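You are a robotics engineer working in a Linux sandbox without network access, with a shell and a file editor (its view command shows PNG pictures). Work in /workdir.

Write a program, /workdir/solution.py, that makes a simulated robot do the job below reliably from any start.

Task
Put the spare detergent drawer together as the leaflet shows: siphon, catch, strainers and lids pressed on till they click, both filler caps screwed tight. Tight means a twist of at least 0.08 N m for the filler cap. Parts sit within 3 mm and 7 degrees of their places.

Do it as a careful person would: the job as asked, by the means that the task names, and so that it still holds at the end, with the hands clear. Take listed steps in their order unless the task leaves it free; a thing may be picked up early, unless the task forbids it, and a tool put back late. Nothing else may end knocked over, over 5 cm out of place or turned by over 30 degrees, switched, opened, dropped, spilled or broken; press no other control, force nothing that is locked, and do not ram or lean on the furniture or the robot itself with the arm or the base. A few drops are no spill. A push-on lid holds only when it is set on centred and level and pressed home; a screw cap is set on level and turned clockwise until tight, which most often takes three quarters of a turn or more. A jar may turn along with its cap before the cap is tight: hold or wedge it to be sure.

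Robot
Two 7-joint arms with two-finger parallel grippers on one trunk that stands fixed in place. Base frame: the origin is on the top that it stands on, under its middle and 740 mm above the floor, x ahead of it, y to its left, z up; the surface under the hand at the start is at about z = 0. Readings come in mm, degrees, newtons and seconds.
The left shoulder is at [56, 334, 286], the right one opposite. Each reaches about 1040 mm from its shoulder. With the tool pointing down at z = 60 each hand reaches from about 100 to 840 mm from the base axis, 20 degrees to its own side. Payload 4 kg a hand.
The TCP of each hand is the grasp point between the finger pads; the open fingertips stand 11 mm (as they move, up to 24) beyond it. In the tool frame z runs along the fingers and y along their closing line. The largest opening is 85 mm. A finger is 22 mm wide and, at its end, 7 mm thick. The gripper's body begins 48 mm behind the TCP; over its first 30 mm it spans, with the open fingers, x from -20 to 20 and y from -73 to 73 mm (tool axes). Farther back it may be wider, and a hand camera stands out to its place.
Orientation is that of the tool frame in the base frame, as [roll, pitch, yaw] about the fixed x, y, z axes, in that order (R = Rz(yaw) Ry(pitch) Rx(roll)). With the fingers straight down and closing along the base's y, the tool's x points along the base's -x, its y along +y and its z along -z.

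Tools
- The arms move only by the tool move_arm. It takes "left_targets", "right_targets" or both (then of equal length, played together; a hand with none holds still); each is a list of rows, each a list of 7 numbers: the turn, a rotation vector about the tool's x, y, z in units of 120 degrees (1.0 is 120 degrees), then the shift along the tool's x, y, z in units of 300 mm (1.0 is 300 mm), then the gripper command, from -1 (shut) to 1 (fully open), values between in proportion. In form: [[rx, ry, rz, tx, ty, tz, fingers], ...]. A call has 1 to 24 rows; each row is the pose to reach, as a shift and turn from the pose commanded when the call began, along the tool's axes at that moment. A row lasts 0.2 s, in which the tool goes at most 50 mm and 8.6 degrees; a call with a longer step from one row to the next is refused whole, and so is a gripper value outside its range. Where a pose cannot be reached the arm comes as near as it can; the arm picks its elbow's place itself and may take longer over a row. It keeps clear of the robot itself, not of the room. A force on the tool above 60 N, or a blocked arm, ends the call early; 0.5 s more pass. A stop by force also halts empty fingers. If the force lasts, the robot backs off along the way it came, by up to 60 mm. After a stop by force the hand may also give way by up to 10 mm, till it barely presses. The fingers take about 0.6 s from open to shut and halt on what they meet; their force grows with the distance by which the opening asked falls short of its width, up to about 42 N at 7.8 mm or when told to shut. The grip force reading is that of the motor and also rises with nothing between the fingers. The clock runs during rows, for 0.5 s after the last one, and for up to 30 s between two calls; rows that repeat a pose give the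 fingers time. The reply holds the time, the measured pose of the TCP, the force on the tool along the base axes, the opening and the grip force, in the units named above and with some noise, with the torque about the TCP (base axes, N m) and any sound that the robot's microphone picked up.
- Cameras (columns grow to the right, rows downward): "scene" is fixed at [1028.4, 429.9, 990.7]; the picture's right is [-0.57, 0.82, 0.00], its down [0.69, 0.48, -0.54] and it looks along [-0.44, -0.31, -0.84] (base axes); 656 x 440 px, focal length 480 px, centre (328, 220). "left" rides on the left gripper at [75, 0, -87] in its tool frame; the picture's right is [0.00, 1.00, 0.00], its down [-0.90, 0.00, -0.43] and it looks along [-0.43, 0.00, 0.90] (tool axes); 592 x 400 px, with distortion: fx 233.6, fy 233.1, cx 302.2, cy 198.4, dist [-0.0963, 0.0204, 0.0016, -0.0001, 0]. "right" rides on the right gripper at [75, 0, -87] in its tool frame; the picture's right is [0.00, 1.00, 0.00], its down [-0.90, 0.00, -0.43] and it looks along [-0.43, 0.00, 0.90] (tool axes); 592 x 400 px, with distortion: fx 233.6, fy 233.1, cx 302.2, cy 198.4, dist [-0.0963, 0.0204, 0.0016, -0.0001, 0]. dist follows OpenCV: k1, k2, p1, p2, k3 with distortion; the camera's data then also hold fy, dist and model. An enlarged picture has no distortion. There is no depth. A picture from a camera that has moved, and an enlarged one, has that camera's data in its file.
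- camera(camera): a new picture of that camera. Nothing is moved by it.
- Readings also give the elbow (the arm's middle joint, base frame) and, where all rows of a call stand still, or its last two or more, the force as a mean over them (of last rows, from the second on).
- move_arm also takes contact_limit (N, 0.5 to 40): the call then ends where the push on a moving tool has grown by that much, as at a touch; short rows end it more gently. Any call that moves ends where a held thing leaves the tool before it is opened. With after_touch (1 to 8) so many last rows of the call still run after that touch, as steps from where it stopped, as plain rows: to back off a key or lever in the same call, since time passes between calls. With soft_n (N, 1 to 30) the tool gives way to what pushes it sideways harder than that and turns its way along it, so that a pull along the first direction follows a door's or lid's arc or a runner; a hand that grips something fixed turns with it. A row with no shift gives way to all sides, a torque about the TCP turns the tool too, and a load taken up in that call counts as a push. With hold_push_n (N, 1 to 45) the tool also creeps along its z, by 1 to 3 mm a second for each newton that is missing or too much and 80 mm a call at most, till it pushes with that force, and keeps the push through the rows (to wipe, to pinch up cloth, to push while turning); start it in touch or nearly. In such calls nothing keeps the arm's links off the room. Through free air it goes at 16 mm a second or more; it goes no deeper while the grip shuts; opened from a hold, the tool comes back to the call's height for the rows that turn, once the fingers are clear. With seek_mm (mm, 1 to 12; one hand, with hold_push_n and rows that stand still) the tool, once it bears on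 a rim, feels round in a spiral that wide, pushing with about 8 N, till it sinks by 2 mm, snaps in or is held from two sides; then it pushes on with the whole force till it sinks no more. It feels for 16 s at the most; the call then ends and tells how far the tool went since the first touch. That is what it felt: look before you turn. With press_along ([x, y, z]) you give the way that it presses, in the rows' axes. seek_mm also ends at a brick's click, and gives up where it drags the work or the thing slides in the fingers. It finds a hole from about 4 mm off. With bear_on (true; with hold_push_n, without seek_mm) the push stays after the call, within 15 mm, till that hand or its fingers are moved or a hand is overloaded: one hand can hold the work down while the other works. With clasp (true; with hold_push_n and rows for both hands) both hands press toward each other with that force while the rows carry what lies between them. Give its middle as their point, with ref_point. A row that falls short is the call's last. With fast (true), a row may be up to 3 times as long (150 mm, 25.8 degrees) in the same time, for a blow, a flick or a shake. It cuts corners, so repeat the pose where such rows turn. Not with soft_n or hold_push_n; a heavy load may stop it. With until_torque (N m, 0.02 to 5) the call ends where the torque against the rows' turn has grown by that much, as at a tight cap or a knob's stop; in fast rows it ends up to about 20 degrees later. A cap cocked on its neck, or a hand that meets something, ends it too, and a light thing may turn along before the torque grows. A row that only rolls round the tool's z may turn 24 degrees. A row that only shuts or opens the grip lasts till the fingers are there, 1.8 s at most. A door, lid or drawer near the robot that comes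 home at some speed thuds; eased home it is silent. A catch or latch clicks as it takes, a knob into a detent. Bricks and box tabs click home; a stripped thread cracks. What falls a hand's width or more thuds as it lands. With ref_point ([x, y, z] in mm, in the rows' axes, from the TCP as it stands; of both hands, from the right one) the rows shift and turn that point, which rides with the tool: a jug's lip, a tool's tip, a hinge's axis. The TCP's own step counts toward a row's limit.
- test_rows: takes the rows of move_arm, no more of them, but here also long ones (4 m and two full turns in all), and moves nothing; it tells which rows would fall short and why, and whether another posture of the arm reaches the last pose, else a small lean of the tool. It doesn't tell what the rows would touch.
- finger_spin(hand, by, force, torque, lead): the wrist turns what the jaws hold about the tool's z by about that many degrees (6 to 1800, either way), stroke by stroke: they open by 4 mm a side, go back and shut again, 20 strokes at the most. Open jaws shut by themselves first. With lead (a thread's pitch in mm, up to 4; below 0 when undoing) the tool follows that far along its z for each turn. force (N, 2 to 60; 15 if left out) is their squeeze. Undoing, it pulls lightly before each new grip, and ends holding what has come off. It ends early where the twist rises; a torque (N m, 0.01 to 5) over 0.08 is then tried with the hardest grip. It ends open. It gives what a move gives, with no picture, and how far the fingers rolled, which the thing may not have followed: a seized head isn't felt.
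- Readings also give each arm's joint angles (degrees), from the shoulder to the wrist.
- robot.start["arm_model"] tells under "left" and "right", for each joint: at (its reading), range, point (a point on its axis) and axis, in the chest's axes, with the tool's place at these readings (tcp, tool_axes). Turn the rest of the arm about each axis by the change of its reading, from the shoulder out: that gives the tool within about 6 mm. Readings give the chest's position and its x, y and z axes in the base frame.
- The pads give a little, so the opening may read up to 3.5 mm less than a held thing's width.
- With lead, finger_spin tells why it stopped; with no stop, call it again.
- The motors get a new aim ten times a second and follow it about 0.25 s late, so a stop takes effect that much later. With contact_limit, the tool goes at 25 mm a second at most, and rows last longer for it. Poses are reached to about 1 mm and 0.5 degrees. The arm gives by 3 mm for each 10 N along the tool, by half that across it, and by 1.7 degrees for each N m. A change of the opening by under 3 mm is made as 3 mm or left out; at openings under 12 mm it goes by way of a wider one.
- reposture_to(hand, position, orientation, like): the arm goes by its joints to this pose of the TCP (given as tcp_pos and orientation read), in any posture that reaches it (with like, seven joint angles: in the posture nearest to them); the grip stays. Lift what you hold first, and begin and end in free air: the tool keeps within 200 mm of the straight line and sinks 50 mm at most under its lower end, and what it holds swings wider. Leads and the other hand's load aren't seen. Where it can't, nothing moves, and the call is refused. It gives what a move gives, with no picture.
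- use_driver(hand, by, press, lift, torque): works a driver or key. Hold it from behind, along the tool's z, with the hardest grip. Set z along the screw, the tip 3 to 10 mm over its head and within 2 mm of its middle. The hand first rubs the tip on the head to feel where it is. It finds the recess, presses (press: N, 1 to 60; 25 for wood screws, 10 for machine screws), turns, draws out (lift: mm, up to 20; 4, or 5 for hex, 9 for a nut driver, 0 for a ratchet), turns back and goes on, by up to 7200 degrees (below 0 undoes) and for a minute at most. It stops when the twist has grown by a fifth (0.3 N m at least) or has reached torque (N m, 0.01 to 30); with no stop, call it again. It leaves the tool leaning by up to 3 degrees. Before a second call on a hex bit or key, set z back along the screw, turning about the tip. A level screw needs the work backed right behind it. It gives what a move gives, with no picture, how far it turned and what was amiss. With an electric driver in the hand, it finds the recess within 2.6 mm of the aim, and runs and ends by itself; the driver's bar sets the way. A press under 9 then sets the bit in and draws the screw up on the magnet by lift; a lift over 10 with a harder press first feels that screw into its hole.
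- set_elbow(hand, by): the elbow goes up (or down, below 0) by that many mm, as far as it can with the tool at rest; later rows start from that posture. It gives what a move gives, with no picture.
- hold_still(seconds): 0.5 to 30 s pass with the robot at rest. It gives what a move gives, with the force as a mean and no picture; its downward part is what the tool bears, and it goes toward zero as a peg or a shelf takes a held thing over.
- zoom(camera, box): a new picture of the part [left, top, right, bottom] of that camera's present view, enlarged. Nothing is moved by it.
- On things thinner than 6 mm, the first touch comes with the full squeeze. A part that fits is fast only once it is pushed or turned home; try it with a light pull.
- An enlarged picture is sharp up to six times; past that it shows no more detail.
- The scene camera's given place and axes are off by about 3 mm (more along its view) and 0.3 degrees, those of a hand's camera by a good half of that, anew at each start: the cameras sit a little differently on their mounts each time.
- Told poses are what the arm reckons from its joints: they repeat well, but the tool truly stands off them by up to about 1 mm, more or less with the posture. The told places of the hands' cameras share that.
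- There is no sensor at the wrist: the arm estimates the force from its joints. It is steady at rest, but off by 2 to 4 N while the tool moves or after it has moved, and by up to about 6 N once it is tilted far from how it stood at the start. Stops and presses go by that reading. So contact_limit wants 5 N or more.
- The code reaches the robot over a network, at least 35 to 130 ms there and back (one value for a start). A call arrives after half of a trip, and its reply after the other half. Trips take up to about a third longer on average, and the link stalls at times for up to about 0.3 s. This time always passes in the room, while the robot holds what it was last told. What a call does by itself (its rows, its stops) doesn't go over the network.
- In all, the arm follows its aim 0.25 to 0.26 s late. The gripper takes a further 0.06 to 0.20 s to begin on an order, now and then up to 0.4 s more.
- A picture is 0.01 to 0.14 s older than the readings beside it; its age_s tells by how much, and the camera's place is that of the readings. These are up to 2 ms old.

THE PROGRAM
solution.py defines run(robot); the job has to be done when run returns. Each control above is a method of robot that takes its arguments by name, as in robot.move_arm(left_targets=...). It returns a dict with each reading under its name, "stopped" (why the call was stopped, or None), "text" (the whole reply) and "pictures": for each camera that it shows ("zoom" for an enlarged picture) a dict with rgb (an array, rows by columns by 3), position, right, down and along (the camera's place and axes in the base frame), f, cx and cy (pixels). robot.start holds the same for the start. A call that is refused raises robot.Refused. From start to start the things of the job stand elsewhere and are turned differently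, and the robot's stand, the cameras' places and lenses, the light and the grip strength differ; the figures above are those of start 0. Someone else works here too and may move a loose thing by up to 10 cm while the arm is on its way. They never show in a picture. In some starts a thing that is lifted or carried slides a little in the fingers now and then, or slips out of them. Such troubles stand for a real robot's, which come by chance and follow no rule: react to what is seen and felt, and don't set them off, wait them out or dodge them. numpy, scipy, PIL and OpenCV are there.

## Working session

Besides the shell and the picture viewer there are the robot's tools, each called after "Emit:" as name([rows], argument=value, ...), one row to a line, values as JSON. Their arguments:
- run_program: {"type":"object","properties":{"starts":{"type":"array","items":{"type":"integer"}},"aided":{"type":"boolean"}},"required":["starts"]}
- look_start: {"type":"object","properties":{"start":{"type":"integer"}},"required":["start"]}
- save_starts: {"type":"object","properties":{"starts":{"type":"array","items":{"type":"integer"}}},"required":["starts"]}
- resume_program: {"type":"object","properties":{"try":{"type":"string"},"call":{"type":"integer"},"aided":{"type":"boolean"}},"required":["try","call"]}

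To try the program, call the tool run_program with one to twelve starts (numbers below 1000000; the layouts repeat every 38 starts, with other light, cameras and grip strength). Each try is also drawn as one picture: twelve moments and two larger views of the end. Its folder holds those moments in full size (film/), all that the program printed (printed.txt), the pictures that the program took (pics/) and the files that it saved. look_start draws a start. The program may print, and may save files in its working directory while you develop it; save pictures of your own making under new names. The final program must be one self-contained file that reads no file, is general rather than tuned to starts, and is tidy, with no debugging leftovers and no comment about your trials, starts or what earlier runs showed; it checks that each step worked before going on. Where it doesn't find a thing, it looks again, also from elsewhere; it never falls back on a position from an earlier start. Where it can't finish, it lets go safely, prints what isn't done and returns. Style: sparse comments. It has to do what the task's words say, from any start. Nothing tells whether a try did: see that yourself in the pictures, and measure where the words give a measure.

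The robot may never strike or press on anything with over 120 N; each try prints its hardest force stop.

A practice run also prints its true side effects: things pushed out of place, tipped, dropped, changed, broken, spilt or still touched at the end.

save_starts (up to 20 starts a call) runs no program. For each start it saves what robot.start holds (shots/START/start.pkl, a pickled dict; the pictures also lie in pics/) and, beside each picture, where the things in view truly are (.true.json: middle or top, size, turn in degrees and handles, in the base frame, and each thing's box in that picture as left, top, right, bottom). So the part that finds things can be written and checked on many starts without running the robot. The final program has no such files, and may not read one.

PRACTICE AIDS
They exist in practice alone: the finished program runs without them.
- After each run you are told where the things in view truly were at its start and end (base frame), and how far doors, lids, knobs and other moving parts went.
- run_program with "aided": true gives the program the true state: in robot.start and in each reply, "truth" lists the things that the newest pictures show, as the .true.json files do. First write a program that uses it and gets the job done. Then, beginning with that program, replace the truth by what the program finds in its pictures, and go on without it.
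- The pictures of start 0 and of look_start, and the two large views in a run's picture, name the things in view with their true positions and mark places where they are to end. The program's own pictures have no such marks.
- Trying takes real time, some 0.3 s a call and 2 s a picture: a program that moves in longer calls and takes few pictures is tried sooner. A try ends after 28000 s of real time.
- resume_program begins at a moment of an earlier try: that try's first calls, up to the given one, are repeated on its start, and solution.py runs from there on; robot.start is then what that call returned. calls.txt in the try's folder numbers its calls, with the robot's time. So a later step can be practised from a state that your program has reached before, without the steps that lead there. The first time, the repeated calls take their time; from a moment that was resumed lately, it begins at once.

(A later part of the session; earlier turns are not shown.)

View /workdir/v/m.png

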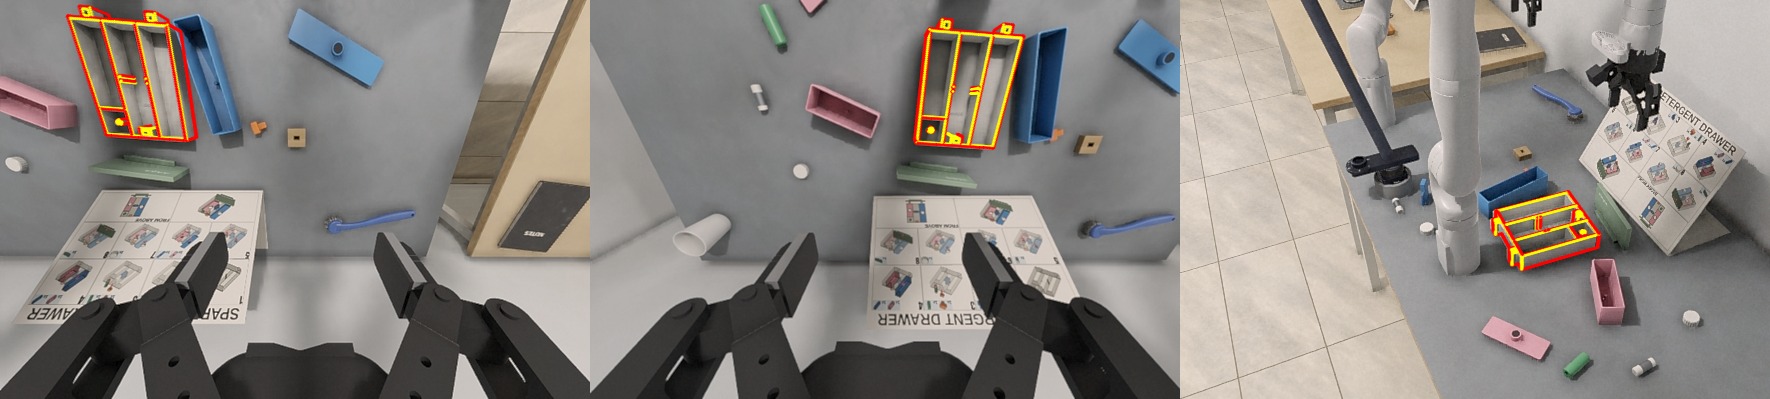

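```bash
cd /workdir; export OPENBLAS_NUM_THREADS=1; cat >> t31.py <<'EOF'
print('--- with wall')
WALL=Shape([block(3000,(170,1200),(0,4))],step=3000)
masks=[uncovered(v,job.room.screens()+[(WALL,job.leaflet.T)]) for v in views]
for T in sightings(th.kind,views,masks,most=12):
    F=job.identify(th,views,T,wobble=3.0); print(T[:3,3],np.degrees(np.arctan2(T[1,0],T[0,0])).round(),'->',F.T[:3,3],'%.2f %.2f'%(F.score,F.worth))
cv2.imwrite('v/m.png',np.hstack([cv2.cvtColor((np.nan_to_num(colour_map(th.kind,v,m)[0],nan=.2)*255).astype(np.uint8),cv2.COLOR_GRAY2BGR)[:399,:590] for v,m in zip(views,masks)]))
out=[]
for i in range(38):
    TT=truth_of(i); lf=[t for t in TT if t['name']=='leaflet'][0]; n=turn(Z,lf['yaw'])[:,1]
    out.append([round(max((np.array(t['centre'])-lf['centre'])@n for t in TT if t['name'] in NAMES and t is not lf)),lf['yaw']] if 'NAMES' in globals() else 0)
print(out)
EOF
python3 t31.py | tail -n +8
```

```text
--- with wall
[793.5 457.6   0. ] 154.0 -> [783.3 459.7  -0. ] 0.17 0.04
[787.9 445.9   0. ] -29.0 -> [787.  459.2   0. ] 0.17 0.04
[802.  453.2   0. ] 80.0 -> [801.7 448.   -0. ] 0.18 0.03
[[-166, 179.0], [-87, -92.0], [2, -100.0], [-157, -90.0], [-162, -94.0], [-114, -39.0], [-132, -89.0], [-160, -92.0], [-73, -84.0], [-135, -86.0], [-143, -88.0], [-52, -94.0], [-94, -76.0], [-89, -82.0], [12, -92.0], [-96, -89.0], [50, -86.0], [-190, -135.0], [-135, -90.0], [-160, -90.0], [-168, -96.0], [-146, -83.0], [-75, -91.0], [-154, -95.0], [-162, -90.0], [-112, -89.0], [-147, -84.0], [-152, -87.0], [-162, -90.0], [-22, -90.0], [-106, -93.0], [-172, -91.0], [-192, -46.0], [-177, -87.0], [-147, -87.0], [-134, -90.0], [-130, -138.0], [-204, -89.0]]
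```

View /workdir/v/m.png

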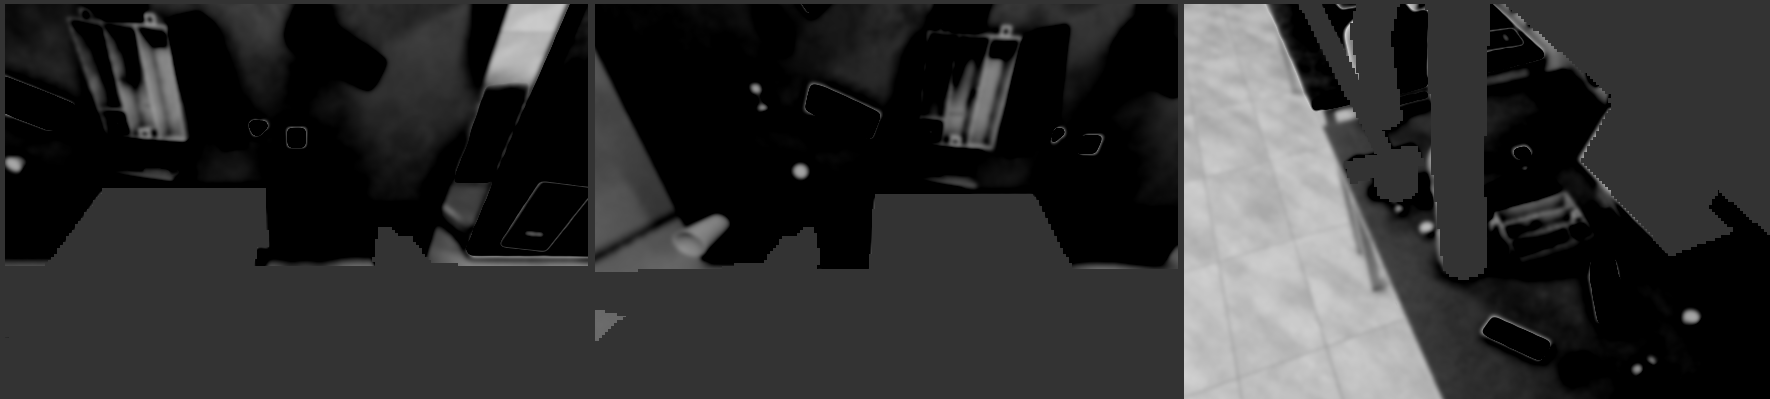

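```bash
cd /workdir; export OPENBLAS_NUM_THREADS=1; cat > /tmp/ed.py <<'EOF'
exec(open('dev/sub.py').read())
sub('src/g_search.py',"def sightings(kind, views, masks, ways=1, most=8, level=0.0):","def sightings(kind, views, masks, ways=1, most=8, level=0.0, least=0.2):",
"if scores[k, i] < 0.2:","if scores[k, i] < least:")
sub('src/h_sight.py',"""                fits = [self.identify(thing, views, T, wobble=3.0) for T in sightings(thing.kind, views, masks, most=12)]
""","""                guesses = sightings(thing.kind, views, masks, most=16, least=0.05)
                fits = [self.identify(thing, views, T, wobble=3.0) for T in guesses]
""")
EOF
python3 /tmp/ed.py; sed -i 's/most=12/most=16,least=.05/; s/; K.tint=white//' t31.py t32.py; python3 t31.py | head -18 | cut -c1-90 | sort -k11 | grep -v "0\.0[0-9]$"; (timeout 560 python3 t32.py 0 > /tmp/l0.txt 2>&1 &); timeout 560 python3 t32.py 1 > /tmp/l1.txt 2>&1; sleep 8; sort -n /tmp/l0.txt /tmp/l1.txt | awk '{n++} $3<0.3||$4<0.55||$6>0.15||$9<0.24||$10<0.46||$12>0.17{print} END{print n}'
```

```text
True False
[ 269. -337.    0.] -94.0 -> [ 276.6 -335.8    0. ] 0.61 0.31
  3 | 0.54 0.75 / 0.21 0.37 | 0.38 0.58 / 0.11 0.31
  5 | 0.43 0.65 / 0.09 0.25 | 0.22 0.61 / 0.09 0.23
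 10 | 0.50 0.71 / 0.04 0.26 | 0.19 0.52 / 0.10 0.43
 11 | 0.53 0.72 / 0.04 0.23 | 0.12 0.52 / 0.07 0.20
 16 | 0.46 0.67 / 0.04 0.42 | 0.23 0.63 / 0.14 0.39
 21 | 0.41 0.64 / 0.07 0.28 | 0.00 0.00 / 0.17 0.38
 26 | 0.44 0.69 / 0.19 0.69 | 0.35 0.62 / 0.18 0.38
 27 | 0.54 0.79 / 0.16 0.38 | 0.44 0.64 / 0.16 0.35
 28 | 0.54 0.71 / 0.12 0.50 | 0.00 0.00 / 0.10 0.23
 32 | 0.24 0.70 / 0.06 0.32 | 0.41 0.62 / 0.06 0.29
 34 | 0.58 0.73 / 0.06 0.26 | 0.00 0.00 / 0.12 0.43
300 | 0.72 0.80 / 0.05 0.31 | 0.22 0.56 / 0.13 0.32
308 | 0.48 0.69 / 0.04 0.18 | 0.22 0.57 / 0.17 0.44
316 | 0.35 0.62 / 0.18 0.38 | 0.16 0.50 / 0.11 0.36
318 | 0.55 0.72 / 0.25 0.36 | 0.19 0.47 / 0.09 0.32
320 | 0.59 0.71 / 0.06 0.51 | 0.23 0.57 / 0.09 0.27
330 | 0.40 0.70 / 0.09 0.22 | 0.15 0.48 / 0.10 0.28
332 | 0.43 0.67 / 0.05 0.44 | 0.23 0.55 / 0.13 0.31
333 | 0.67 0.76 / 0.16 0.71 | 0.46 0.67 / 0.15 0.47
334 | 0.52 0.71 / 0.07 0.28 | 0.20 0.49 / 0.07 0.27
338 | 0.67 0.79 / 0.08 0.26 | 0.20 0.53 / 0.15 0.32
78
```

```bash
cd /workdir; export OPENBLAS_NUM_THREADS=1; grep -n "cream" src/*.py; cat > /tmp/ed.py <<'EOF'
exec(open('dev/sub.py').read())
sub('src/b_parts.py',"white, cream = pale(0.8, 1.5), pale(0.8, 1.6)","white, paper, cream = pale(0.8, 1.5), pale(0.8, 1.6), pale(0.15, 5)",
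"Kind(Shape([panel, prop], step=8), cream,","Kind(Shape([panel, prop], step=8), paper,")
EOF
python3 /tmp/ed.py; python3 t31.py | head -18 | cut -c1-90 | grep -v "0\.0[0-9]$"; (timeout 540 python3 t32.py 0 > /tmp/l0.txt 2>&1 &); timeout 540 python3 t32.py 1 > /tmp/l1.txt 2>&1; sleep 8; sort -n /tmp/l0.txt /tmp/l1.txt | awk '{n++} $3<0.3||$4<0.55||$6>0.15||$9<0.24||$10<0.46||$12>0.17{print} END{print n}'
```

```text
src/b_parts.py:101:white, cream = pale(0.8, 1.5), pale(0.8, 1.6)
src/b_parts.py:153:    return Kind(Shape(solids, tray_fittings().marks), cream)
src/b_parts.py:229:    return Kind(Shape([panel, prop], step=8), cream, coloured=Shape([panel], step=8))
True False
[ 274.7 -338.     0. ] -97.0 -> [ 277.  -335.8    0. ] 0.54 0.42
[ 271.7 -336.4    0. ] 86.0 -> [ 276.6 -335.6    0. ] 0.48 0.31
[598.  476.7   0. ] -97.0 -> [602.3 467.8   0. ] 0.29 0.12
[546.3 683.6   0. ] -97.0 -> [585.2 679.    0. ] 0.26 0.11
[ 269. -337.    0.] -94.0 -> [ 276.9 -335.7    0. ] 0.54 0.42
  3 | 0.54 0.75 / 0.21 0.37 | 0.35 0.55 / 0.18 0.32
 10 | 0.50 0.71 / 0.04 0.26 | 0.23 0.49 / 0.04 0.25
 23 | 0.49 0.74 / 0.09 0.29 | 0.34 0.46 / 0.23 0.41
 26 | 0.44 0.69 / 0.19 0.69 | 0.40 0.59 / 0.15 0.31
 27 | 0.54 0.79 / 0.16 0.38 | 0.32 0.47 / 0.10 0.33
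 32 | 0.24 0.70 / 0.06 0.32 | 0.46 0.55 / 0.08 0.26
 33 | 0.61 0.79 / 0.04 0.37 | 0.21 0.46 / 0.10 0.36
 34 | 0.58 0.73 / 0.06 0.26 | 0.00 0.00 / 0.15 0.40
300 | 0.72 0.80 / 0.05 0.31 | 0.21 0.51 / 0.13 0.32
306 | 0.62 0.77 / 0.09 0.29 | 0.35 0.54 / 0.21 0.33
316 | 0.35 0.62 / 0.18 0.38 | 0.20 0.44 / 0.07 0.29
318 | 0.55 0.72 / 0.25 0.36 | 0.18 0.41 / 0.06 0.22
330 | 0.40 0.70 / 0.09 0.22 | 0.23 0.46 / 0.07 0.29
333 | 0.67 0.76 / 0.16 0.71 | 0.35 0.49 / 0.09 0.24
338 | 0.67 0.79 / 0.08 0.26 | 0.23 0.47 / 0.09 0.30
78
```

```bash
cd /workdir; export OPENBLAS_NUM_THREADS=1; cat > /tmp/ed.py <<'EOF'
exec(open('dev/sub.py').read())
sub('src/g_search.py',"level=0.0, least=0.2):","level=0.0):","if scores[k, i] < least:","if scores[k, i] < 0.2:")
sub('src/h_sight.py',"most=16, least=0.05)","most=12)")
EOF
python3 /tmp/ed.py; python3 dev/build.py dev/spy.py dev/e9.py; rm -rf /tmp/src_044; cp -r src /tmp/src_044; python3 -c "compile(open('solution.py').read(),'s','exec')"; cat > trb <<'EOF'
#!/bin/bash
for r in runs/$1_*; do echo "== ${r#runs/} $(tail -1 $r/log.txt | cut -c1-18)"; grep "TROUBLE\|Error" $r/log.txt | grep -v "no longer where\|was refused" | sed 's/  */ /g; s/TROUBLE the //; s/ of the / /' | cut -c1-110; done
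EOF
chmod +x trb
```

```text
(no output)
```

Emit:
run_program(starts=[446,397,398,400,401,403,405,406,407,409,415,416])

```text
start 446: the program ran to its end; ended at 965 s after 700 calls; force stops 0; side effects: none; picture: runs/044_start446/film.png
truly, at the start (base frame, mm): detergent drawer tray middle [269.0, -337.0, 23.0], turned -94.0 degrees; powder flap middle [59.0, -84.0, 32.0], turned -124.0 degrees; drawer front middle [448.0, -380.0, 37.0], turned -98.0 degrees; detergent tank middle [269.0, -186.0, 30.0], turned -79.0 degrees; softener tank middle [306.0, -579.0, 30.0], turned 157.0 degrees; siphon cap middle [159.0, -705.0, 11.0], turned 19.0 degrees; release catch middle [355.0, -105.0, 9.0], turned 18.0 degrees; strainer middle [-17.0, -86.0, 9.0], turned 87.0 degrees; detergent tank lid middle [210.0, 61.0, 11.0], turned -26.0 degrees; filler cap middle [22.0, -199.0, 8.0], turned 98.0 degrees; strainer middle [279.0, -766.0, 9.0], turned 7.0 degrees; softener tank lid middle [78.0, -591.0, 11.0], turned -145.0 degrees; filler cap middle [444.0, -708.0, 8.0], turned 169.0 degrees; catch block middle [378.0, -20.0, 9.0], turned -90.0 degrees; leaflet middle [610.0, -320.0, 133.0], turned -90.0 degrees; dish brush middle [598.0, 180.0, 20.0], turned -82.0 degrees
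truly, at the end (base frame, mm): detergent drawer tray middle [275.0, -314.0, 23.0], turned -119.0 degrees; powder flap middle [273.0, -314.0, 36.0], turned 61.0 degrees; drawer front middle [174.0, -258.0, 38.0], turned -119.0 degrees; detergent tank middle [308.0, -269.0, 34.0], turned -119.0 degrees; softener tank middle [231.0, -354.0, 34.0], turned -120.0 degrees; siphon cap middle [317.0, -402.0, 36.0], turned 60.0 degrees; release catch middle [359.0, -362.0, 45.0], turned 61.0 degrees; detergent tank lid middle [308.0, -269.0, 69.0], turned -119.0 degrees; filler cap middle [308.0, -269.0, 78.0], turned -37.0 degrees; softener tank lid middle [231.0, -354.0, 69.0], turned -120.0 degrees; filler cap middle [231.0, -354.0, 78.0], turned 93.0 degrees; catch block middle [378.0, -20.0, 9.0], turned -90.0 degrees; leaflet middle [610.0, -320.0, 133.0], turned -90.0 degrees
The drawer is put together.

start 397: the program ran to its end; ended at 1008 s after 756 calls; force stops 0; side effects: none; picture: runs/044_start397/film.png
truly, at the start (base frame, mm): detergent drawer tray middle [416.0, 171.0, 23.0], turned -129.0 degrees; powder flap middle [361.0, 578.0, 32.0], turned 139.0 degrees; drawer front middle [225.0, -100.0, 37.0], turned 55.0 degrees; detergent tank middle [337.0, 451.0, 30.0], turned 59.0 degrees; softener tank middle [246.0, 128.0, 30.0], turned -130.0 degrees; siphon cap middle [168.0, 10.0, 11.0], turned -29.0 degrees; release catch middle [516.0, 391.0, 9.0], turned 0.0 degrees; strainer middle [554.0, 604.0, 9.0], turned 41.0 degrees; detergent tank lid middle [607.0, 514.0, 11.0], turned -12.0 degrees; filler cap middle [549.0, 239.0, 8.0], turned -57.0 degrees; strainer middle [76.0, 187.0, 9.0], turned -45.0 degrees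; softener tank lid middle [122.0, 80.0, 11.0], turned -38.0 degrees; filler cap middle [131.0, -45.0, 8.0], turned 89.0 degrees; leaflet middle [557.0, -37.0, 133.0], turned -135.0 degrees
truly, at the end (base frame, mm): detergent drawer tray middle [413.0, 168.0, 23.0], turned -134.0 degrees; powder flap middle [412.0, 169.0, 36.0], turned 46.0 degrees; drawer front middle [331.0, 248.0, 38.0], turned -134.0 degrees; detergent tank middle [458.0, 203.0, 34.0], turned 46.0 degrees; softener tank middle [361.0, 140.0, 34.0], turned -135.0 degrees; siphon cap middle [432.0, 72.0, 36.0], turned 137.0 degrees; release catch middle [483.0, 100.0, 45.0], turned 46.0 degrees; strainer middle [458.0, 203.0, 32.0], turned -52.0 degrees; detergent tank lid middle [458.0, 203.0, 69.0], turned -134.0 degrees; filler cap middle [458.0, 203.0, 78.0], turned 124.0 degrees; softener tank lid middle [361.0, 140.0, 69.0], turned -135.0 degrees; filler cap middle [361.0, 140.0, 78.0], turned -60.0 degrees; leaflet middle [557.0, -37.0, 133.0], turned -135.0 degrees; catch block middle [677.0, 355.0, 9.0], turned -135.0 degrees
The drawer is put together.

start 398: the program ran to its end; ended at 891 s after 648 calls; force stops 0; side effects: none; picture: runs/044_start398/film.png
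truly, at the start (base frame, mm): detergent drawer tray middle [386.0, -166.0, 23.0], turned 106.0 degrees; powder flap middle [170.0, -101.0, 32.0], turned -156.0 degrees; drawer front middle [423.0, -390.0, 37.0], turned -90.0 degrees; detergent tank middle [314.0, 14.0, 30.0], turned 72.0 degrees; softener tank middle [311.0, -350.0, 30.0], turned -90.0 degrees; release catch middle [164.0, 75.0, 9.0], turned 74.0 degrees; strainer middle [473.0, 62.0, 9.0], turned -70.0 degrees; detergent tank lid middle [355.0, 263.0, 11.0], turned -79.0 degrees; filler cap middle [66.0, 145.0, 8.0], turned -94.0 degrees; strainer middle [221.0, -217.0, 9.0], turned 95.0 degrees; softener tank lid middle [290.0, -483.0, 11.0], turned -46.0 degrees; filler cap middle [492.0, -428.0, 8.0], turned -6.0 degrees; catch block middle [428.0, 130.0, 9.0], turned -90.0 degrees; leaflet middle [627.0, -192.0, 133.0], turned -90.0 degrees; dish brush middle [648.0, 330.0, 20.0], turned -82.0 degrees
truly, at the end (base frame, mm): detergent drawer tray middle [383.0, -166.0, 23.0], turned 102.0 degrees; powder flap middle [386.0, -165.0, 36.0], turned -78.0 degrees; drawer front middle [496.0, -143.0, 38.0], turned 102.0 degrees; detergent tank middle [388.0, -222.0, 34.0], turned 102.0 degrees; softener tank middle [390.0, -107.0, 34.0], turned -79.0 degrees; siphon cap middle [294.0, -127.0, 36.0], turned 11.0 degrees; release catch middle [289.0, -186.0, 45.0], turned 103.0 degrees; strainer middle [390.0, -107.0, 32.0], turned -107.0 degrees; detergent tank lid middle [388.0, -222.0, 69.0], turned -78.0 degrees; filler cap middle [390.0, -107.0, 78.0], turned 68.0 degrees; softener tank lid middle [390.0, -107.0, 69.0], turned 101.0 degrees; filler cap middle [388.0, -222.0, 78.0],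 turned -158.0 degrees; leaflet middle [627.0, -192.0, 133.0], turned -90.0 degrees; catch block middle [428.0, 130.0, 9.0], turned -90.0 degrees
The drawer is put together.

start 400: the program ran to its end; ended at 1018 s after 765 calls; force stops 0; side effects: none; picture: runs/044_start400/film.png
truly, at the start (base frame, mm): detergent drawer tray middle [375.0, 23.0, 23.0], turned -88.0 degrees; powder flap middle [475.0, 204.0, 32.0], turned -118.0 degrees; drawer front middle [428.0, -191.0, 37.0], turned -89.0 degrees; detergent tank middle [127.0, 12.0, 30.0], turned 27.0 degrees; softener tank middle [177.0, -219.0, 30.0], turned 7.0 degrees; siphon cap middle [291.0, -106.0, 11.0], turned 26.0 degrees; release catch middle [514.0, 304.0, 9.0], turned 74.0 degrees; strainer middle [216.0, 283.0, 9.0], turned 6.0 degrees; detergent tank lid middle [299.0, 188.0, 11.0], turned -105.0 degrees; filler cap middle [329.0, 413.0, 8.0], turned -171.0 degrees; strainer middle [418.0, -333.0, 9.0], turned 32.0 degrees; softener tank lid middle [297.0, -256.0, 11.0], turned 171.0 degrees; filler cap middle [381.0, -433.0, 8.0], turned 52.0 degrees; catch block middle [428.0, 330.0, 9.0], turned -90.0 degrees; leaflet middle [651.0, -3.0, 133.0], turned -96.0 degrees
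truly, at the end (base frame, mm): detergent drawer tray middle [374.0, 18.0, 23.0], turned -91.0 degrees; powder flap middle [372.0, 18.0, 36.0], turned -91.0 degrees; drawer front middle [258.0, 21.0, 38.0], turned -91.0 degrees; detergent tank middle [383.0, 74.0, 34.0], turned 88.0 degrees; softener tank middle [354.0, -38.0, 34.0], turned 88.0 degrees; siphon cap middle [453.0, -40.0, 36.0], turned -1.0 degrees; release catch middle [471.0, 16.0, 45.0], turned 89.0 degrees; strainer middle [383.0, 74.0, 32.0], turned 73.0 degrees; detergent tank lid middle [383.0, 74.0, 69.0], turned -92.0 degrees; filler cap middle [383.0, 74.0, 78.0], turned -169.0 degrees; strainer middle [354.0, -38.0, 32.0], turned 74.0 degrees; softener tank lid middle [354.0, -38.0, 69.0], turned -92.0 degrees; filler cap middle [354.0, -38.0, 78.0], turned -24.0 degrees; catch block middle [428.0, 330.0, 9.0], turned -90.0 degrees; leaflet middle [651.0, -3.0, 133.0], turned -96.0 degrees; dish brush middle [648.0, 530.0, 20.0], turned -82.0 degrees
The drawer is put together.

start 401: the program ran to its end; ended at 830 s after 623 calls; force stops 0; side effects: none; picture: runs/044_start401/film.png
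truly, at the start (base frame, mm): detergent drawer tray middle [274.0, -19.0, 23.0], turned -1.0 degrees; powder flap middle [451.0, 144.0, 32.0], turned 41.0 degrees; drawer front middle [433.0, -92.0, 37.0], turned 105.0 degrees; detergent tank middle [194.0, 168.0, 30.0], turned 78.0 degrees; softener tank middle [270.0, -229.0, 30.0], turned 22.0 degrees; siphon cap middle [323.0, -408.0, 11.0], turned 110.0 degrees; release catch middle [422.0, 44.0, 9.0], turned 175.0 degrees; strainer middle [443.0, 273.0, 9.0], turned -154.0 degrees; detergent tank lid middle [268.0, 259.0, 11.0], turned 87.0 degrees; filler cap middle [192.0, 344.0, 8.0], turned -110.0 degrees; strainer middle [412.0, -272.0, 9.0], turned 120.0 degrees; softener tank lid middle [70.0, -169.0, 11.0], turned -24.0 degrees; filler cap middle [235.0, -400.0, 8.0], turned -35.0 degrees; catch block middle [428.0, 330.0, 9.0], turned -90.0 degrees; dish brush middle [648.0, 530.0, 20.0], turned -82.0 degrees; leaflet middle [629.0, -42.0, 133.0], turned -83.0 degrees
truly, at the end (base frame, mm): detergent drawer tray middle [280.0, -17.0, 23.0], turned -3.0 degrees; powder flap middle [279.0, -19.0, 36.0], turned -3.0 degrees; drawer front middle [273.0, -132.0, 38.0], turned -3.0 degrees; detergent tank middle [223.0, -7.0, 34.0], turned -3.0 degrees; softener tank middle [335.0, -38.0, 34.0], turned -4.0 degrees; siphon cap middle [340.0, 59.0, 36.0], turned 87.0 degrees; release catch middle [285.0, 80.0, 45.0], turned 177.0 degrees; strainer middle [223.0, -7.0, 32.0], turned -18.0 degrees; detergent tank lid middle [223.0, -7.0, 69.0], turned -3.0 degrees; filler cap middle [223.0, -7.0, 78.0], turned 67.0 degrees; softener tank lid middle [335.0, -38.0, 69.0], turned -4.0 degrees; filler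 cap middle [335.0, -38.0, 78.0], turned 111.0 degrees; leaflet middle [629.0, -42.0, 133.0], turned -83.0 degrees
The drawer is put together.

start 403: the program ran to its end; ended at 828 s after 631 calls; force stops 0; side effects: none; picture: runs/044_start403/film.png
truly, at the start (base frame, mm): detergent drawer tray middle [339.0, 96.0, 23.0], turned -86.0 degrees; powder flap middle [308.0, 469.0, 32.0], turned 105.0 degrees; drawer front middle [426.0, -153.0, 37.0], turned -92.0 degrees; detergent tank middle [294.0, 267.0, 30.0], turned -88.0 degrees; softener tank middle [313.0, -38.0, 30.0], turned -92.0 degrees; siphon cap middle [130.0, 106.0, 11.0], turned -136.0 degrees; release catch middle [361.0, 539.0, 9.0], turned 103.0 degrees; strainer middle [501.0, 151.0, 9.0], turned -92.0 degrees; detergent tank lid middle [365.0, 353.0, 11.0], turned -93.0 degrees; filler cap middle [439.0, 254.0, 8.0], turned -130.0 degrees; strainer middle [151.0, -83.0, 9.0], turned 173.0 degrees; softener tank lid middle [232.0, -230.0, 11.0], turned 164.0 degrees; filler cap middle [328.0, -129.0, 8.0], turned -131.0 degrees; catch block middle [428.0, 430.0, 9.0], turned -90.0 degrees; dish brush middle [648.0, 630.0, 20.0], turned -82.0 degrees; leaflet middle [644.0, 20.0, 133.0], turned -95.0 degrees
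truly, at the end (base frame, mm): detergent drawer tray middle [336.0, 92.0, 23.0], turned -98.0 degrees; powder flap middle [333.0, 93.0, 36.0], turned 82.0 degrees; drawer front middle [222.0, 109.0, 38.0], turned -98.0 degrees; detergent tank middle [352.0, 147.0, 34.0], turned -99.0 degrees; softener tank middle [310.0, 39.0, 34.0], turned -99.0 degrees; siphon cap middle [407.0, 25.0, 36.0], turned 171.0 degrees; release catch middle [432.0, 78.0, 45.0], turned 82.0 degrees; strainer middle [352.0, 147.0, 32.0], turned -98.0 degrees; detergent tank lid middle [352.0, 147.0, 69.0], turned -99.0 degrees; filler cap middle [352.0, 147.0, 78.0], turned 27.0 degrees; softener tank lid middle [310.0, 39.0, 69.0], turned -99.0 degrees; filler cap middle [310.0, 39.0, 78.0], turned -5.0 degrees; catch block middle [428.0, 430.0, 9.0], turned -90.0 degrees; leaflet middle [644.0, 20.0, 133.0], turned -95.0 degrees; dish brush middle [648.0, 630.0, 20.0], turned -82.0 degrees
The drawer is put together.

start 405: the program ran to its end; ended at 820 s after 601 calls; force stops 0; side effects: none; picture: runs/044_start405/film.png
truly, at the start (base frame, mm): detergent drawer tray middle [325.0, 0.0, 23.0], turned -90.0 degrees; powder flap middle [337.0, 378.0, 32.0], turned 4.0 degrees; drawer front middle [435.0, -226.0, 37.0], turned 16.0 degrees; detergent tank middle [304.0, 150.0, 30.0], turned -90.0 degrees; softener tank middle [422.0, -441.0, 30.0], turned -74.0 degrees; siphon cap middle [267.0, -229.0, 11.0], turned 138.0 degrees; release catch middle [394.0, 275.0, 9.0], turned 69.0 degrees; strainer middle [469.0, 132.0, 9.0], turned 80.0 degrees; detergent tank lid middle [255.0, 278.0, 11.0], turned -83.0 degrees; filler cap middle [120.0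, 1.0, 8.0], turned -14.0 degrees; strainer middle [459.0, -133.0, 9.0], turned 69.0 degrees; softener tank lid middle [248.0, -133.0, 11.0], turned 95.0 degrees; filler cap middle [510.0, -331.0, 8.0], turned -170.0 degrees; leaflet middle [615.0, 80.0, 133.0], turned -89.0 degrees; catch block middle [428.0, 330.0, 9.0], turned -90.0 degrees
truly, at the end (base frame, mm): detergent drawer tray middle [327.0, 4.0, 23.0], turned -95.0 degrees; powder flap middle [326.0, 5.0, 36.0], turned -95.0 degrees; drawer front middle [212.0, 14.0, 38.0], turned -95.0 degrees; detergent tank middle [340.0, 60.0, 34.0], turned -95.0 degrees; softener tank middle [304.0, -50.0, 34.0], turned -96.0 degrees; siphon cap middle [402.0, -59.0, 36.0], turned -171.0 degrees; release catch middle [424.0, -4.0, 45.0], turned 84.0 degrees; strainer middle [340.0, 60.0, 32.0], turned 85.0 degrees; detergent tank lid middle [340.0, 60.0, 69.0], turned -95.0 degrees; filler cap middle [340.0, 60.0, 78.0], turned -169.0 degrees; strainer middle [304.0, -50.0, 32.0], turned -126.0 degrees; softener tank lid middle [304.0, -50.0, 69.0], turned 84.0 degrees; filler cap middle [304.0, -50.0, 78.0], turned 64.0 degrees; leaflet middle [615.0, 80.0, 133.0], turned -89.0 degrees; catch block middle [428.0, 330.0, 9.0], turned -90.0 degrees; dish brush middle [648.0, 530.0, 20.0], turned -82.0 degrees
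The drawer is put together.

start 406: the program ran to its end; ended at 924 s after 713 calls; force stops 0; side effects: none; picture: runs/044_start406/film.png
truly, at the start (base frame, mm): detergent drawer tray middle [346.0, 99.0, 23.0], turned -97.0 degrees; powder flap middle [484.0, 227.0, 32.0], turned -4.0 degrees; drawer front middle [431.0, -289.0, 37.0], turned -103.0 degrees; detergent tank middle [288.0, 250.0, 30.0], turned -84.0 degrees; softener tank middle [259.0, -49.0, 30.0], turned -93.0 degrees; siphon cap middle [444.0, -125.0, 11.0], turned 45.0 degrees; release catch middle [161.0, 387.0, 9.0], turned 68.0 degrees; strainer middle [181.0, 510.0, 9.0], turned 82.0 degrees; detergent tank lid middle [320.0, 328.0, 11.0], turned -89.0 degrees; filler cap middle [311.0, 452.0, 8.0], turned 42.0 degrees; strainer middle [349.0, -186.0, 9.0], turned -170.0 degrees; softener tank lid middle [205.0, -151.0, 11.0], turned -91.0 degrees; filler cap middle [310.0, -343.0, 8.0], turned 36.0 degrees; catch block middle [428.0, 430.0, 9.0], turned -90.0 degrees; leaflet middle [645.0, 106.0, 133.0], turned -84.0 degrees; dish brush middle [648.0, 630.0, 20.0], turned -82.0 degrees
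truly, at the end (base frame, mm): detergent drawer tray middle [342.0, 101.0, 23.0], turned -106.0 degrees; powder flap middle [341.0, 102.0, 36.0], turned -106.0 degrees; drawer front middle [231.0, 133.0, 38.0], turned -106.0 degrees; detergent tank middle [365.0, 153.0, 34.0], turned -106.0 degrees; softener tank middle [310.0, 52.0, 34.0], turned -107.0 degrees; siphon cap middle [404.0, 25.0, 36.0], turned -16.0 degrees; release catch middle [435.0, 75.0, 45.0], turned 74.0 degrees; detergent tank lid middle [365.0, 153.0, 69.0], turned -106.0 degrees; filler cap middle [365.0, 153.0, 78.0], turned 103.0 degrees; softener tank lid middle [310.0, 52.0, 69.0], turned -106.0 degrees; filler cap middle [310.0, 52.0, 78.0], turned -98.0 degrees; catch block middle [428.0, 430.0, 9.0], turned -90.0 degrees; dish brush middle [648.0, 630.0, 20.0], turned -82.0 degrees; leaflet middle [645.0, 106.0, 133.0], turned -84.0 degrees
The drawer is put together.

start 407: the program ran to its end; ended at 910 s after 702 calls; force stops 0; side effects: none; picture: runs/044_start407/film.png
truly, at the start (base frame, mm): detergent drawer tray middle [325.0, 100.0, 23.0], turned -90.0 degrees; powder flap middle [136.0, 432.0, 32.0], turned -56.0 degrees; drawer front middle [423.0, -90.0, 37.0], turned -90.0 degrees; detergent tank middle [126.0, 112.0, 30.0], turned -24.0 degrees; softener tank middle [230.0, -41.0, 30.0], turned -96.0 degrees; siphon cap middle [493.0, -230.0, 11.0], turned 113.0 degrees; release catch middle [253.0, 276.0, 9.0], turned -66.0 degrees; strainer middle [209.0, 483.0, 9.0], turned -162.0 degrees; detergent tank lid middle [395.0, 273.0, 11.0], turned -94.0 degrees; filler cap middle [376.0, 553.0, 8.0], turned 88.0 degrees; softener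 tank lid middle [303.0, -176.0, 11.0], turned -95.0 degrees; filler cap middle [278.0, -282.0, 8.0], turned -157.0 degrees; catch block middle [428.0, 430.0, 9.0], turned -90.0 degrees; dish brush middle [648.0, 630.0, 20.0], turned -82.0 degrees; leaflet middle [628.0, 100.0, 133.0], turned -87.0 degrees
truly, at the end (base frame, mm): detergent drawer tray middle [325.0, 96.0, 23.0], turned -97.0 degrees; powder flap middle [323.0, 96.0, 36.0], turned -96.0 degrees; drawer front middle [210.0, 109.0, 38.0], turned -97.0 degrees; detergent tank middle [339.0, 151.0, 34.0], turned -97.0 degrees; softener tank middle [301.0, 42.0, 34.0], turned -97.0 degrees; siphon cap middle [398.0, 30.0, 36.0], turned -85.0 degrees; release catch middle [421.0, 84.0, 45.0], turned 83.0 degrees; detergent tank lid middle [339.0, 151.0, 69.0], turned -97.0 degrees; filler cap middle [339.0, 151.0, 78.0], turned -113.0 degrees; softener tank lid middle [301.0, 42.0, 69.0], turned -97.0 degrees; filler cap middle [301.0, 42.0, 78.0], turned 1.0 degrees; leaflet middle [628.0, 100.0, 133.0], turned -87.0 degrees; catch block middle [428.0, 430.0, 9.0], turned -90.0 degrees
The drawer is put together.

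start 409: the program ran to its end; ended at 920 s after 732 calls; force stops 0; side effects: none; picture: runs/044_start409/film.png
truly, at the start (base frame, mm): detergent drawer tray middle [289.0, 268.0, 23.0], turned -87.0 degrees; powder flap middle [544.0, 557.0, 32.0], turned -159.0 degrees; drawer front middle [396.0, 66.0, 37.0], turned 74.0 degrees; detergent tank middle [356.0, 448.0, 30.0], turned -117.0 degrees; softener tank middle [113.0, 111.0, 30.0], turned 98.0 degrees; siphon cap middle [309.0, 12.0, 11.0], turned -69.0 degrees; release catch middle [427.0, 608.0, 9.0], turned 16.0 degrees; strainer middle [136.0, 613.0, 9.0], turned -136.0 degrees; detergent tank lid middle [10.0, 508.0, 11.0], turned -41.0 degrees; filler cap middle [207.0, 414.0, 8.0], turned 22.0 degrees; strainer middle [339.0, -119.0, 9.0], turned 78.0 degrees; softener tank lid middle [171.0, -158.0, 11.0], turned -169.0 degrees; filler cap middle [248.0, -149.0, 8.0], turned 52.0 degrees; catch block middle [378.0, 580.0, 9.0], turned -90.0 degrees; leaflet middle [566.0, 282.0, 133.0], turned -90.0 degrees
truly, at the end (base frame, mm): detergent drawer tray middle [287.0, 270.0, 23.0], turned -89.0 degrees; powder flap middle [285.0, 270.0, 36.0], turned 91.0 degrees; drawer front middle [171.0, 268.0, 38.0], turned -89.0 degrees; detergent tank middle [294.0, 326.0, 34.0], turned -89.0 degrees; softener tank middle [269.0, 213.0, 34.0], turned 91.0 degrees; siphon cap middle [368.0, 215.0, 36.0], turned 91.0 degrees; release catch middle [384.0, 271.0, 45.0], turned 91.0 degrees; strainer middle [294.0, 326.0, 32.0], turned -101.0 degrees; detergent tank lid middle [294.0, 326.0, 69.0], turned -90.0 degrees; filler cap middle [294.0, 326.0, 78.0], turned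 -77.0 degrees; strainer middle [269.0, 213.0, 32.0], turned -110.0 degrees; softener tank lid middle [269.0, 213.0, 69.0], turned -89.0 degrees; filler cap middle [269.0, 213.0, 78.0], turned -42.0 degrees; leaflet middle [566.0, 282.0, 133.0], turned -90.0 degrees; catch block middle [378.0, 580.0, 9.0], turned -90.0 degrees
The drawer is put together.

start 415: the program ran to its end; ended at 914 s after 685 calls; force stops 0; side effects: none; picture: runs/044_start415/film.png
truly, at the start (base frame, mm): detergent drawer tray middle [315.0, -98.0, 23.0], turned -3.0 degrees; powder flap middle [372.0, 90.0, 32.0], turned 162.0 degrees; drawer front middle [159.0, -447.0, 37.0], turned 159.0 degrees; detergent tank middle [257.0, 305.0, 30.0], turned -83.0 degrees; softener tank middle [122.0, -80.0, 30.0], turned 24.0 degrees; siphon cap middle [303.0, -546.0, 11.0], turned -173.0 degrees; release catch middle [470.0, 197.0, 9.0], turned -4.0 degrees; strainer middle [443.0, 260.0, 9.0], turned 132.0 degrees; detergent tank lid middle [205.0, 157.0, 11.0], turned 71.0 degrees; filler cap middle [445.0, 131.0, 8.0], turned 90.0 degrees; strainer middle [142.0, -257.0, 9.0], turned 85.0 degrees; softener tank lid middle [317.0, -311.0, 11.0], turned -97.0 degrees; filler cap middle [452.0, -286.0, 8.0], turned -129.0 degrees; leaflet middle [604.0, -203.0, 133.0], turned -90.0 degrees; catch block middle [378.0, 180.0, 9.0], turned -90.0 degrees; dish brush middle [598.0, 380.0, 20.0], turned -82.0 degrees
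truly, at the end (base frame, mm): detergent drawer tray middle [312.0, -91.0, 23.0], turned -12.0 degrees; powder flap middle [312.0, -93.0, 36.0], turned 168.0 degrees; drawer front middle [288.0, -204.0, 38.0], turned -12.0 degrees; detergent tank middle [258.0, -72.0, 34.0], turned 168.0 degrees; softener tank middle [363.0, -120.0, 34.0], turned 168.0 degrees; release catch middle [331.0, 4.0, 45.0], turned 168.0 degrees; strainer middle [363.0, -120.0, 32.0], turned -178.0 degrees; detergent tank lid middle [258.0, -72.0, 69.0], turned -12.0 degrees; filler cap middle [258.0, -72.0, 78.0], turned -117.0 degrees; softener tank lid middle [363.0, -120.0, 69.0], turned -12.0 degrees; filler cap middle [363.0, -120.0, 78.0], turned 87.0 degrees; leaflet middle [604.0, -203.0, 133.0], turned -90.0 degrees; catch block middle [378.0, 180.0, 9.0], turned -90.0 degrees
The drawer is put together.

start 416: the program ran to its end; ended at 755 s after 587 calls; force stops 0; side effects: none; picture: runs/044_start416/film.png
truly, at the start (base frame, mm): detergent drawer tray middle [414.0, 278.0, 23.0], turned -137.0 degrees; powder flap middle [286.0, 399.0, 32.0], turned 70.0 degrees; drawer front middle [182.0, -83.0, 37.0], turned 107.0 degrees; detergent tank middle [615.0, 464.0, 30.0], turned 141.0 degrees; softener tank middle [207.0, 169.0, 30.0], turned -45.0 degrees; siphon cap middle [189.0, 380.0, 11.0], turned 31.0 degrees; release catch middle [553.0, 325.0, 9.0], turned -98.0 degrees; strainer middle [689.0, 286.0, 9.0], turned 97.0 degrees; detergent tank lid middle [431.0, 595.0, 11.0], turned -127.0 degrees; filler cap middle [424.0, 464.0, 8.0], turned -179.0 degrees; strainer middle [172.0, 291.0, 9.0], turned 59.0 degrees; softener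 tank lid middle [244.0, 40.0, 11.0], turned 52.0 degrees; filler cap middle [43.0, 196.0, 8.0], turned 145.0 degrees; leaflet middle [588.0, 20.0, 133.0], turned -138.0 degrees; catch block middle [677.0, 426.0, 9.0], turned -135.0 degrees
truly, at the end (base frame, mm): detergent drawer tray middle [413.0, 282.0, 23.0], turned -143.0 degrees; powder flap middle [412.0, 283.0, 36.0], turned 37.0 degrees; drawer front middle [343.0, 374.0, 38.0], turned -143.0 degrees; detergent tank middle [462.0, 310.0, 34.0], turned -143.0 degrees; softener tank middle [357.0, 262.0, 34.0], turned -143.0 degrees; siphon cap middle [416.0, 184.0, 36.0], turned -113.0 degrees; release catch middle [471.0, 204.0, 45.0], turned 37.0 degrees; strainer middle [462.0, 310.0, 32.0], turned 38.0 degrees; detergent tank lid middle [462.0, 310.0, 69.0], turned -143.0 degrees; filler cap middle [462.0, 310.0, 78.0], turned -38.0 degrees; softener tank lid middle [357.0, 262.0, 69.0], turned 37.0 degrees; filler cap middle [357.0, 262.0, 78.0], turned -72.0 degrees; catch block middle [677.0, 426.0, 9.0], turned -135.0 degrees; leaflet middle [588.0, 20.0, 133.0], turned -138.0 degrees
The drawer is put together.
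```

```bash
cd /workdir; ./trb 044; cat runs/04[34]_*/log.txt | grep -o "'heard': '[^']*'" | sort | uniq -c; grep -l "hardest press\|leant" runs/04[34]_*/log.txt; cat runs/04[34]_*/log.txt | grep -o "{'[a-z ,]*':" | sort | uniq -c; grep -h "finger_spin" runs/044_*/log.txt | cut -c1-220 | sed 's/^ *[0-9.]* *#[0-9]* //' | sed 's/[0-9]\+/N/g' | sort | uniq -c
```

```text
== 044_start397 1007.1 cpu 166.026
 84.9 TROUBLE neither hand can get at the release catch
 124.3 release catch has slipped from the right hand
 392.3 strainer detergent tank has slipped from the left hand
 894.8 drawer front has slipped from the left hand
 926.9 drawer front has slipped from the left hand
== 044_start398  890.7 cpu 95.9328
== 044_start400 1017.6 cpu 102.699
 500.4 detergent lid does not go into its place
 566.1 detergent lid does not go into its place
 674.1 filler cap detergent lid has slipped from the left hand
== 044_start401  829.1 cpu 88.7127
== 044_start403  826.6 cpu 88.6880
== 044_start405  819.7 cpu 80.6388
== 044_start406  923.2 cpu 127.549
 484.2 filler cap detergent lid has slipped from the left hand
 700.1 filler cap softener lid has slipped from the right hand
== 044_start407  909.3 cpu 111.162
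 296.9 strainer detergent tank has slipped from the left hand
 362.9 strainer detergent tank has slipped from the right hand
== 044_start409  918.8 cpu 143.344
 705.8 filler cap softener lid has slipped from the right hand
 861.8 drawer front has slipped from the right hand
== 044_start415  913.4 cpu 116.777
 267.7 softener tank has slipped from the left hand
 302.7 softener tank has slipped from the left hand
== 044_start416  754.4 cpu 75.1580
== 044_start446  964.5 cpu 108.896
 95.0 left hand did not arrive: stopped in row 1 (left hand): the force on the tool changed by as much as was 
 114.9 left hand did not arrive: stopped in row 1 (left hand): the force on the tool changed by as much as was
 253.1 left hand has no free way
    138 'heard': 'snap'
      9 'heard': 'thud'
    183 {'fingers rolled':
    147 {'heard':
     48 finger_spin  {'fingers rolled': N.N, 'strokes': N}
     49 finger_spin the twist at the wrist rose to the torque asked for {'fingers rolled': N.N, 'strokes': N}
```

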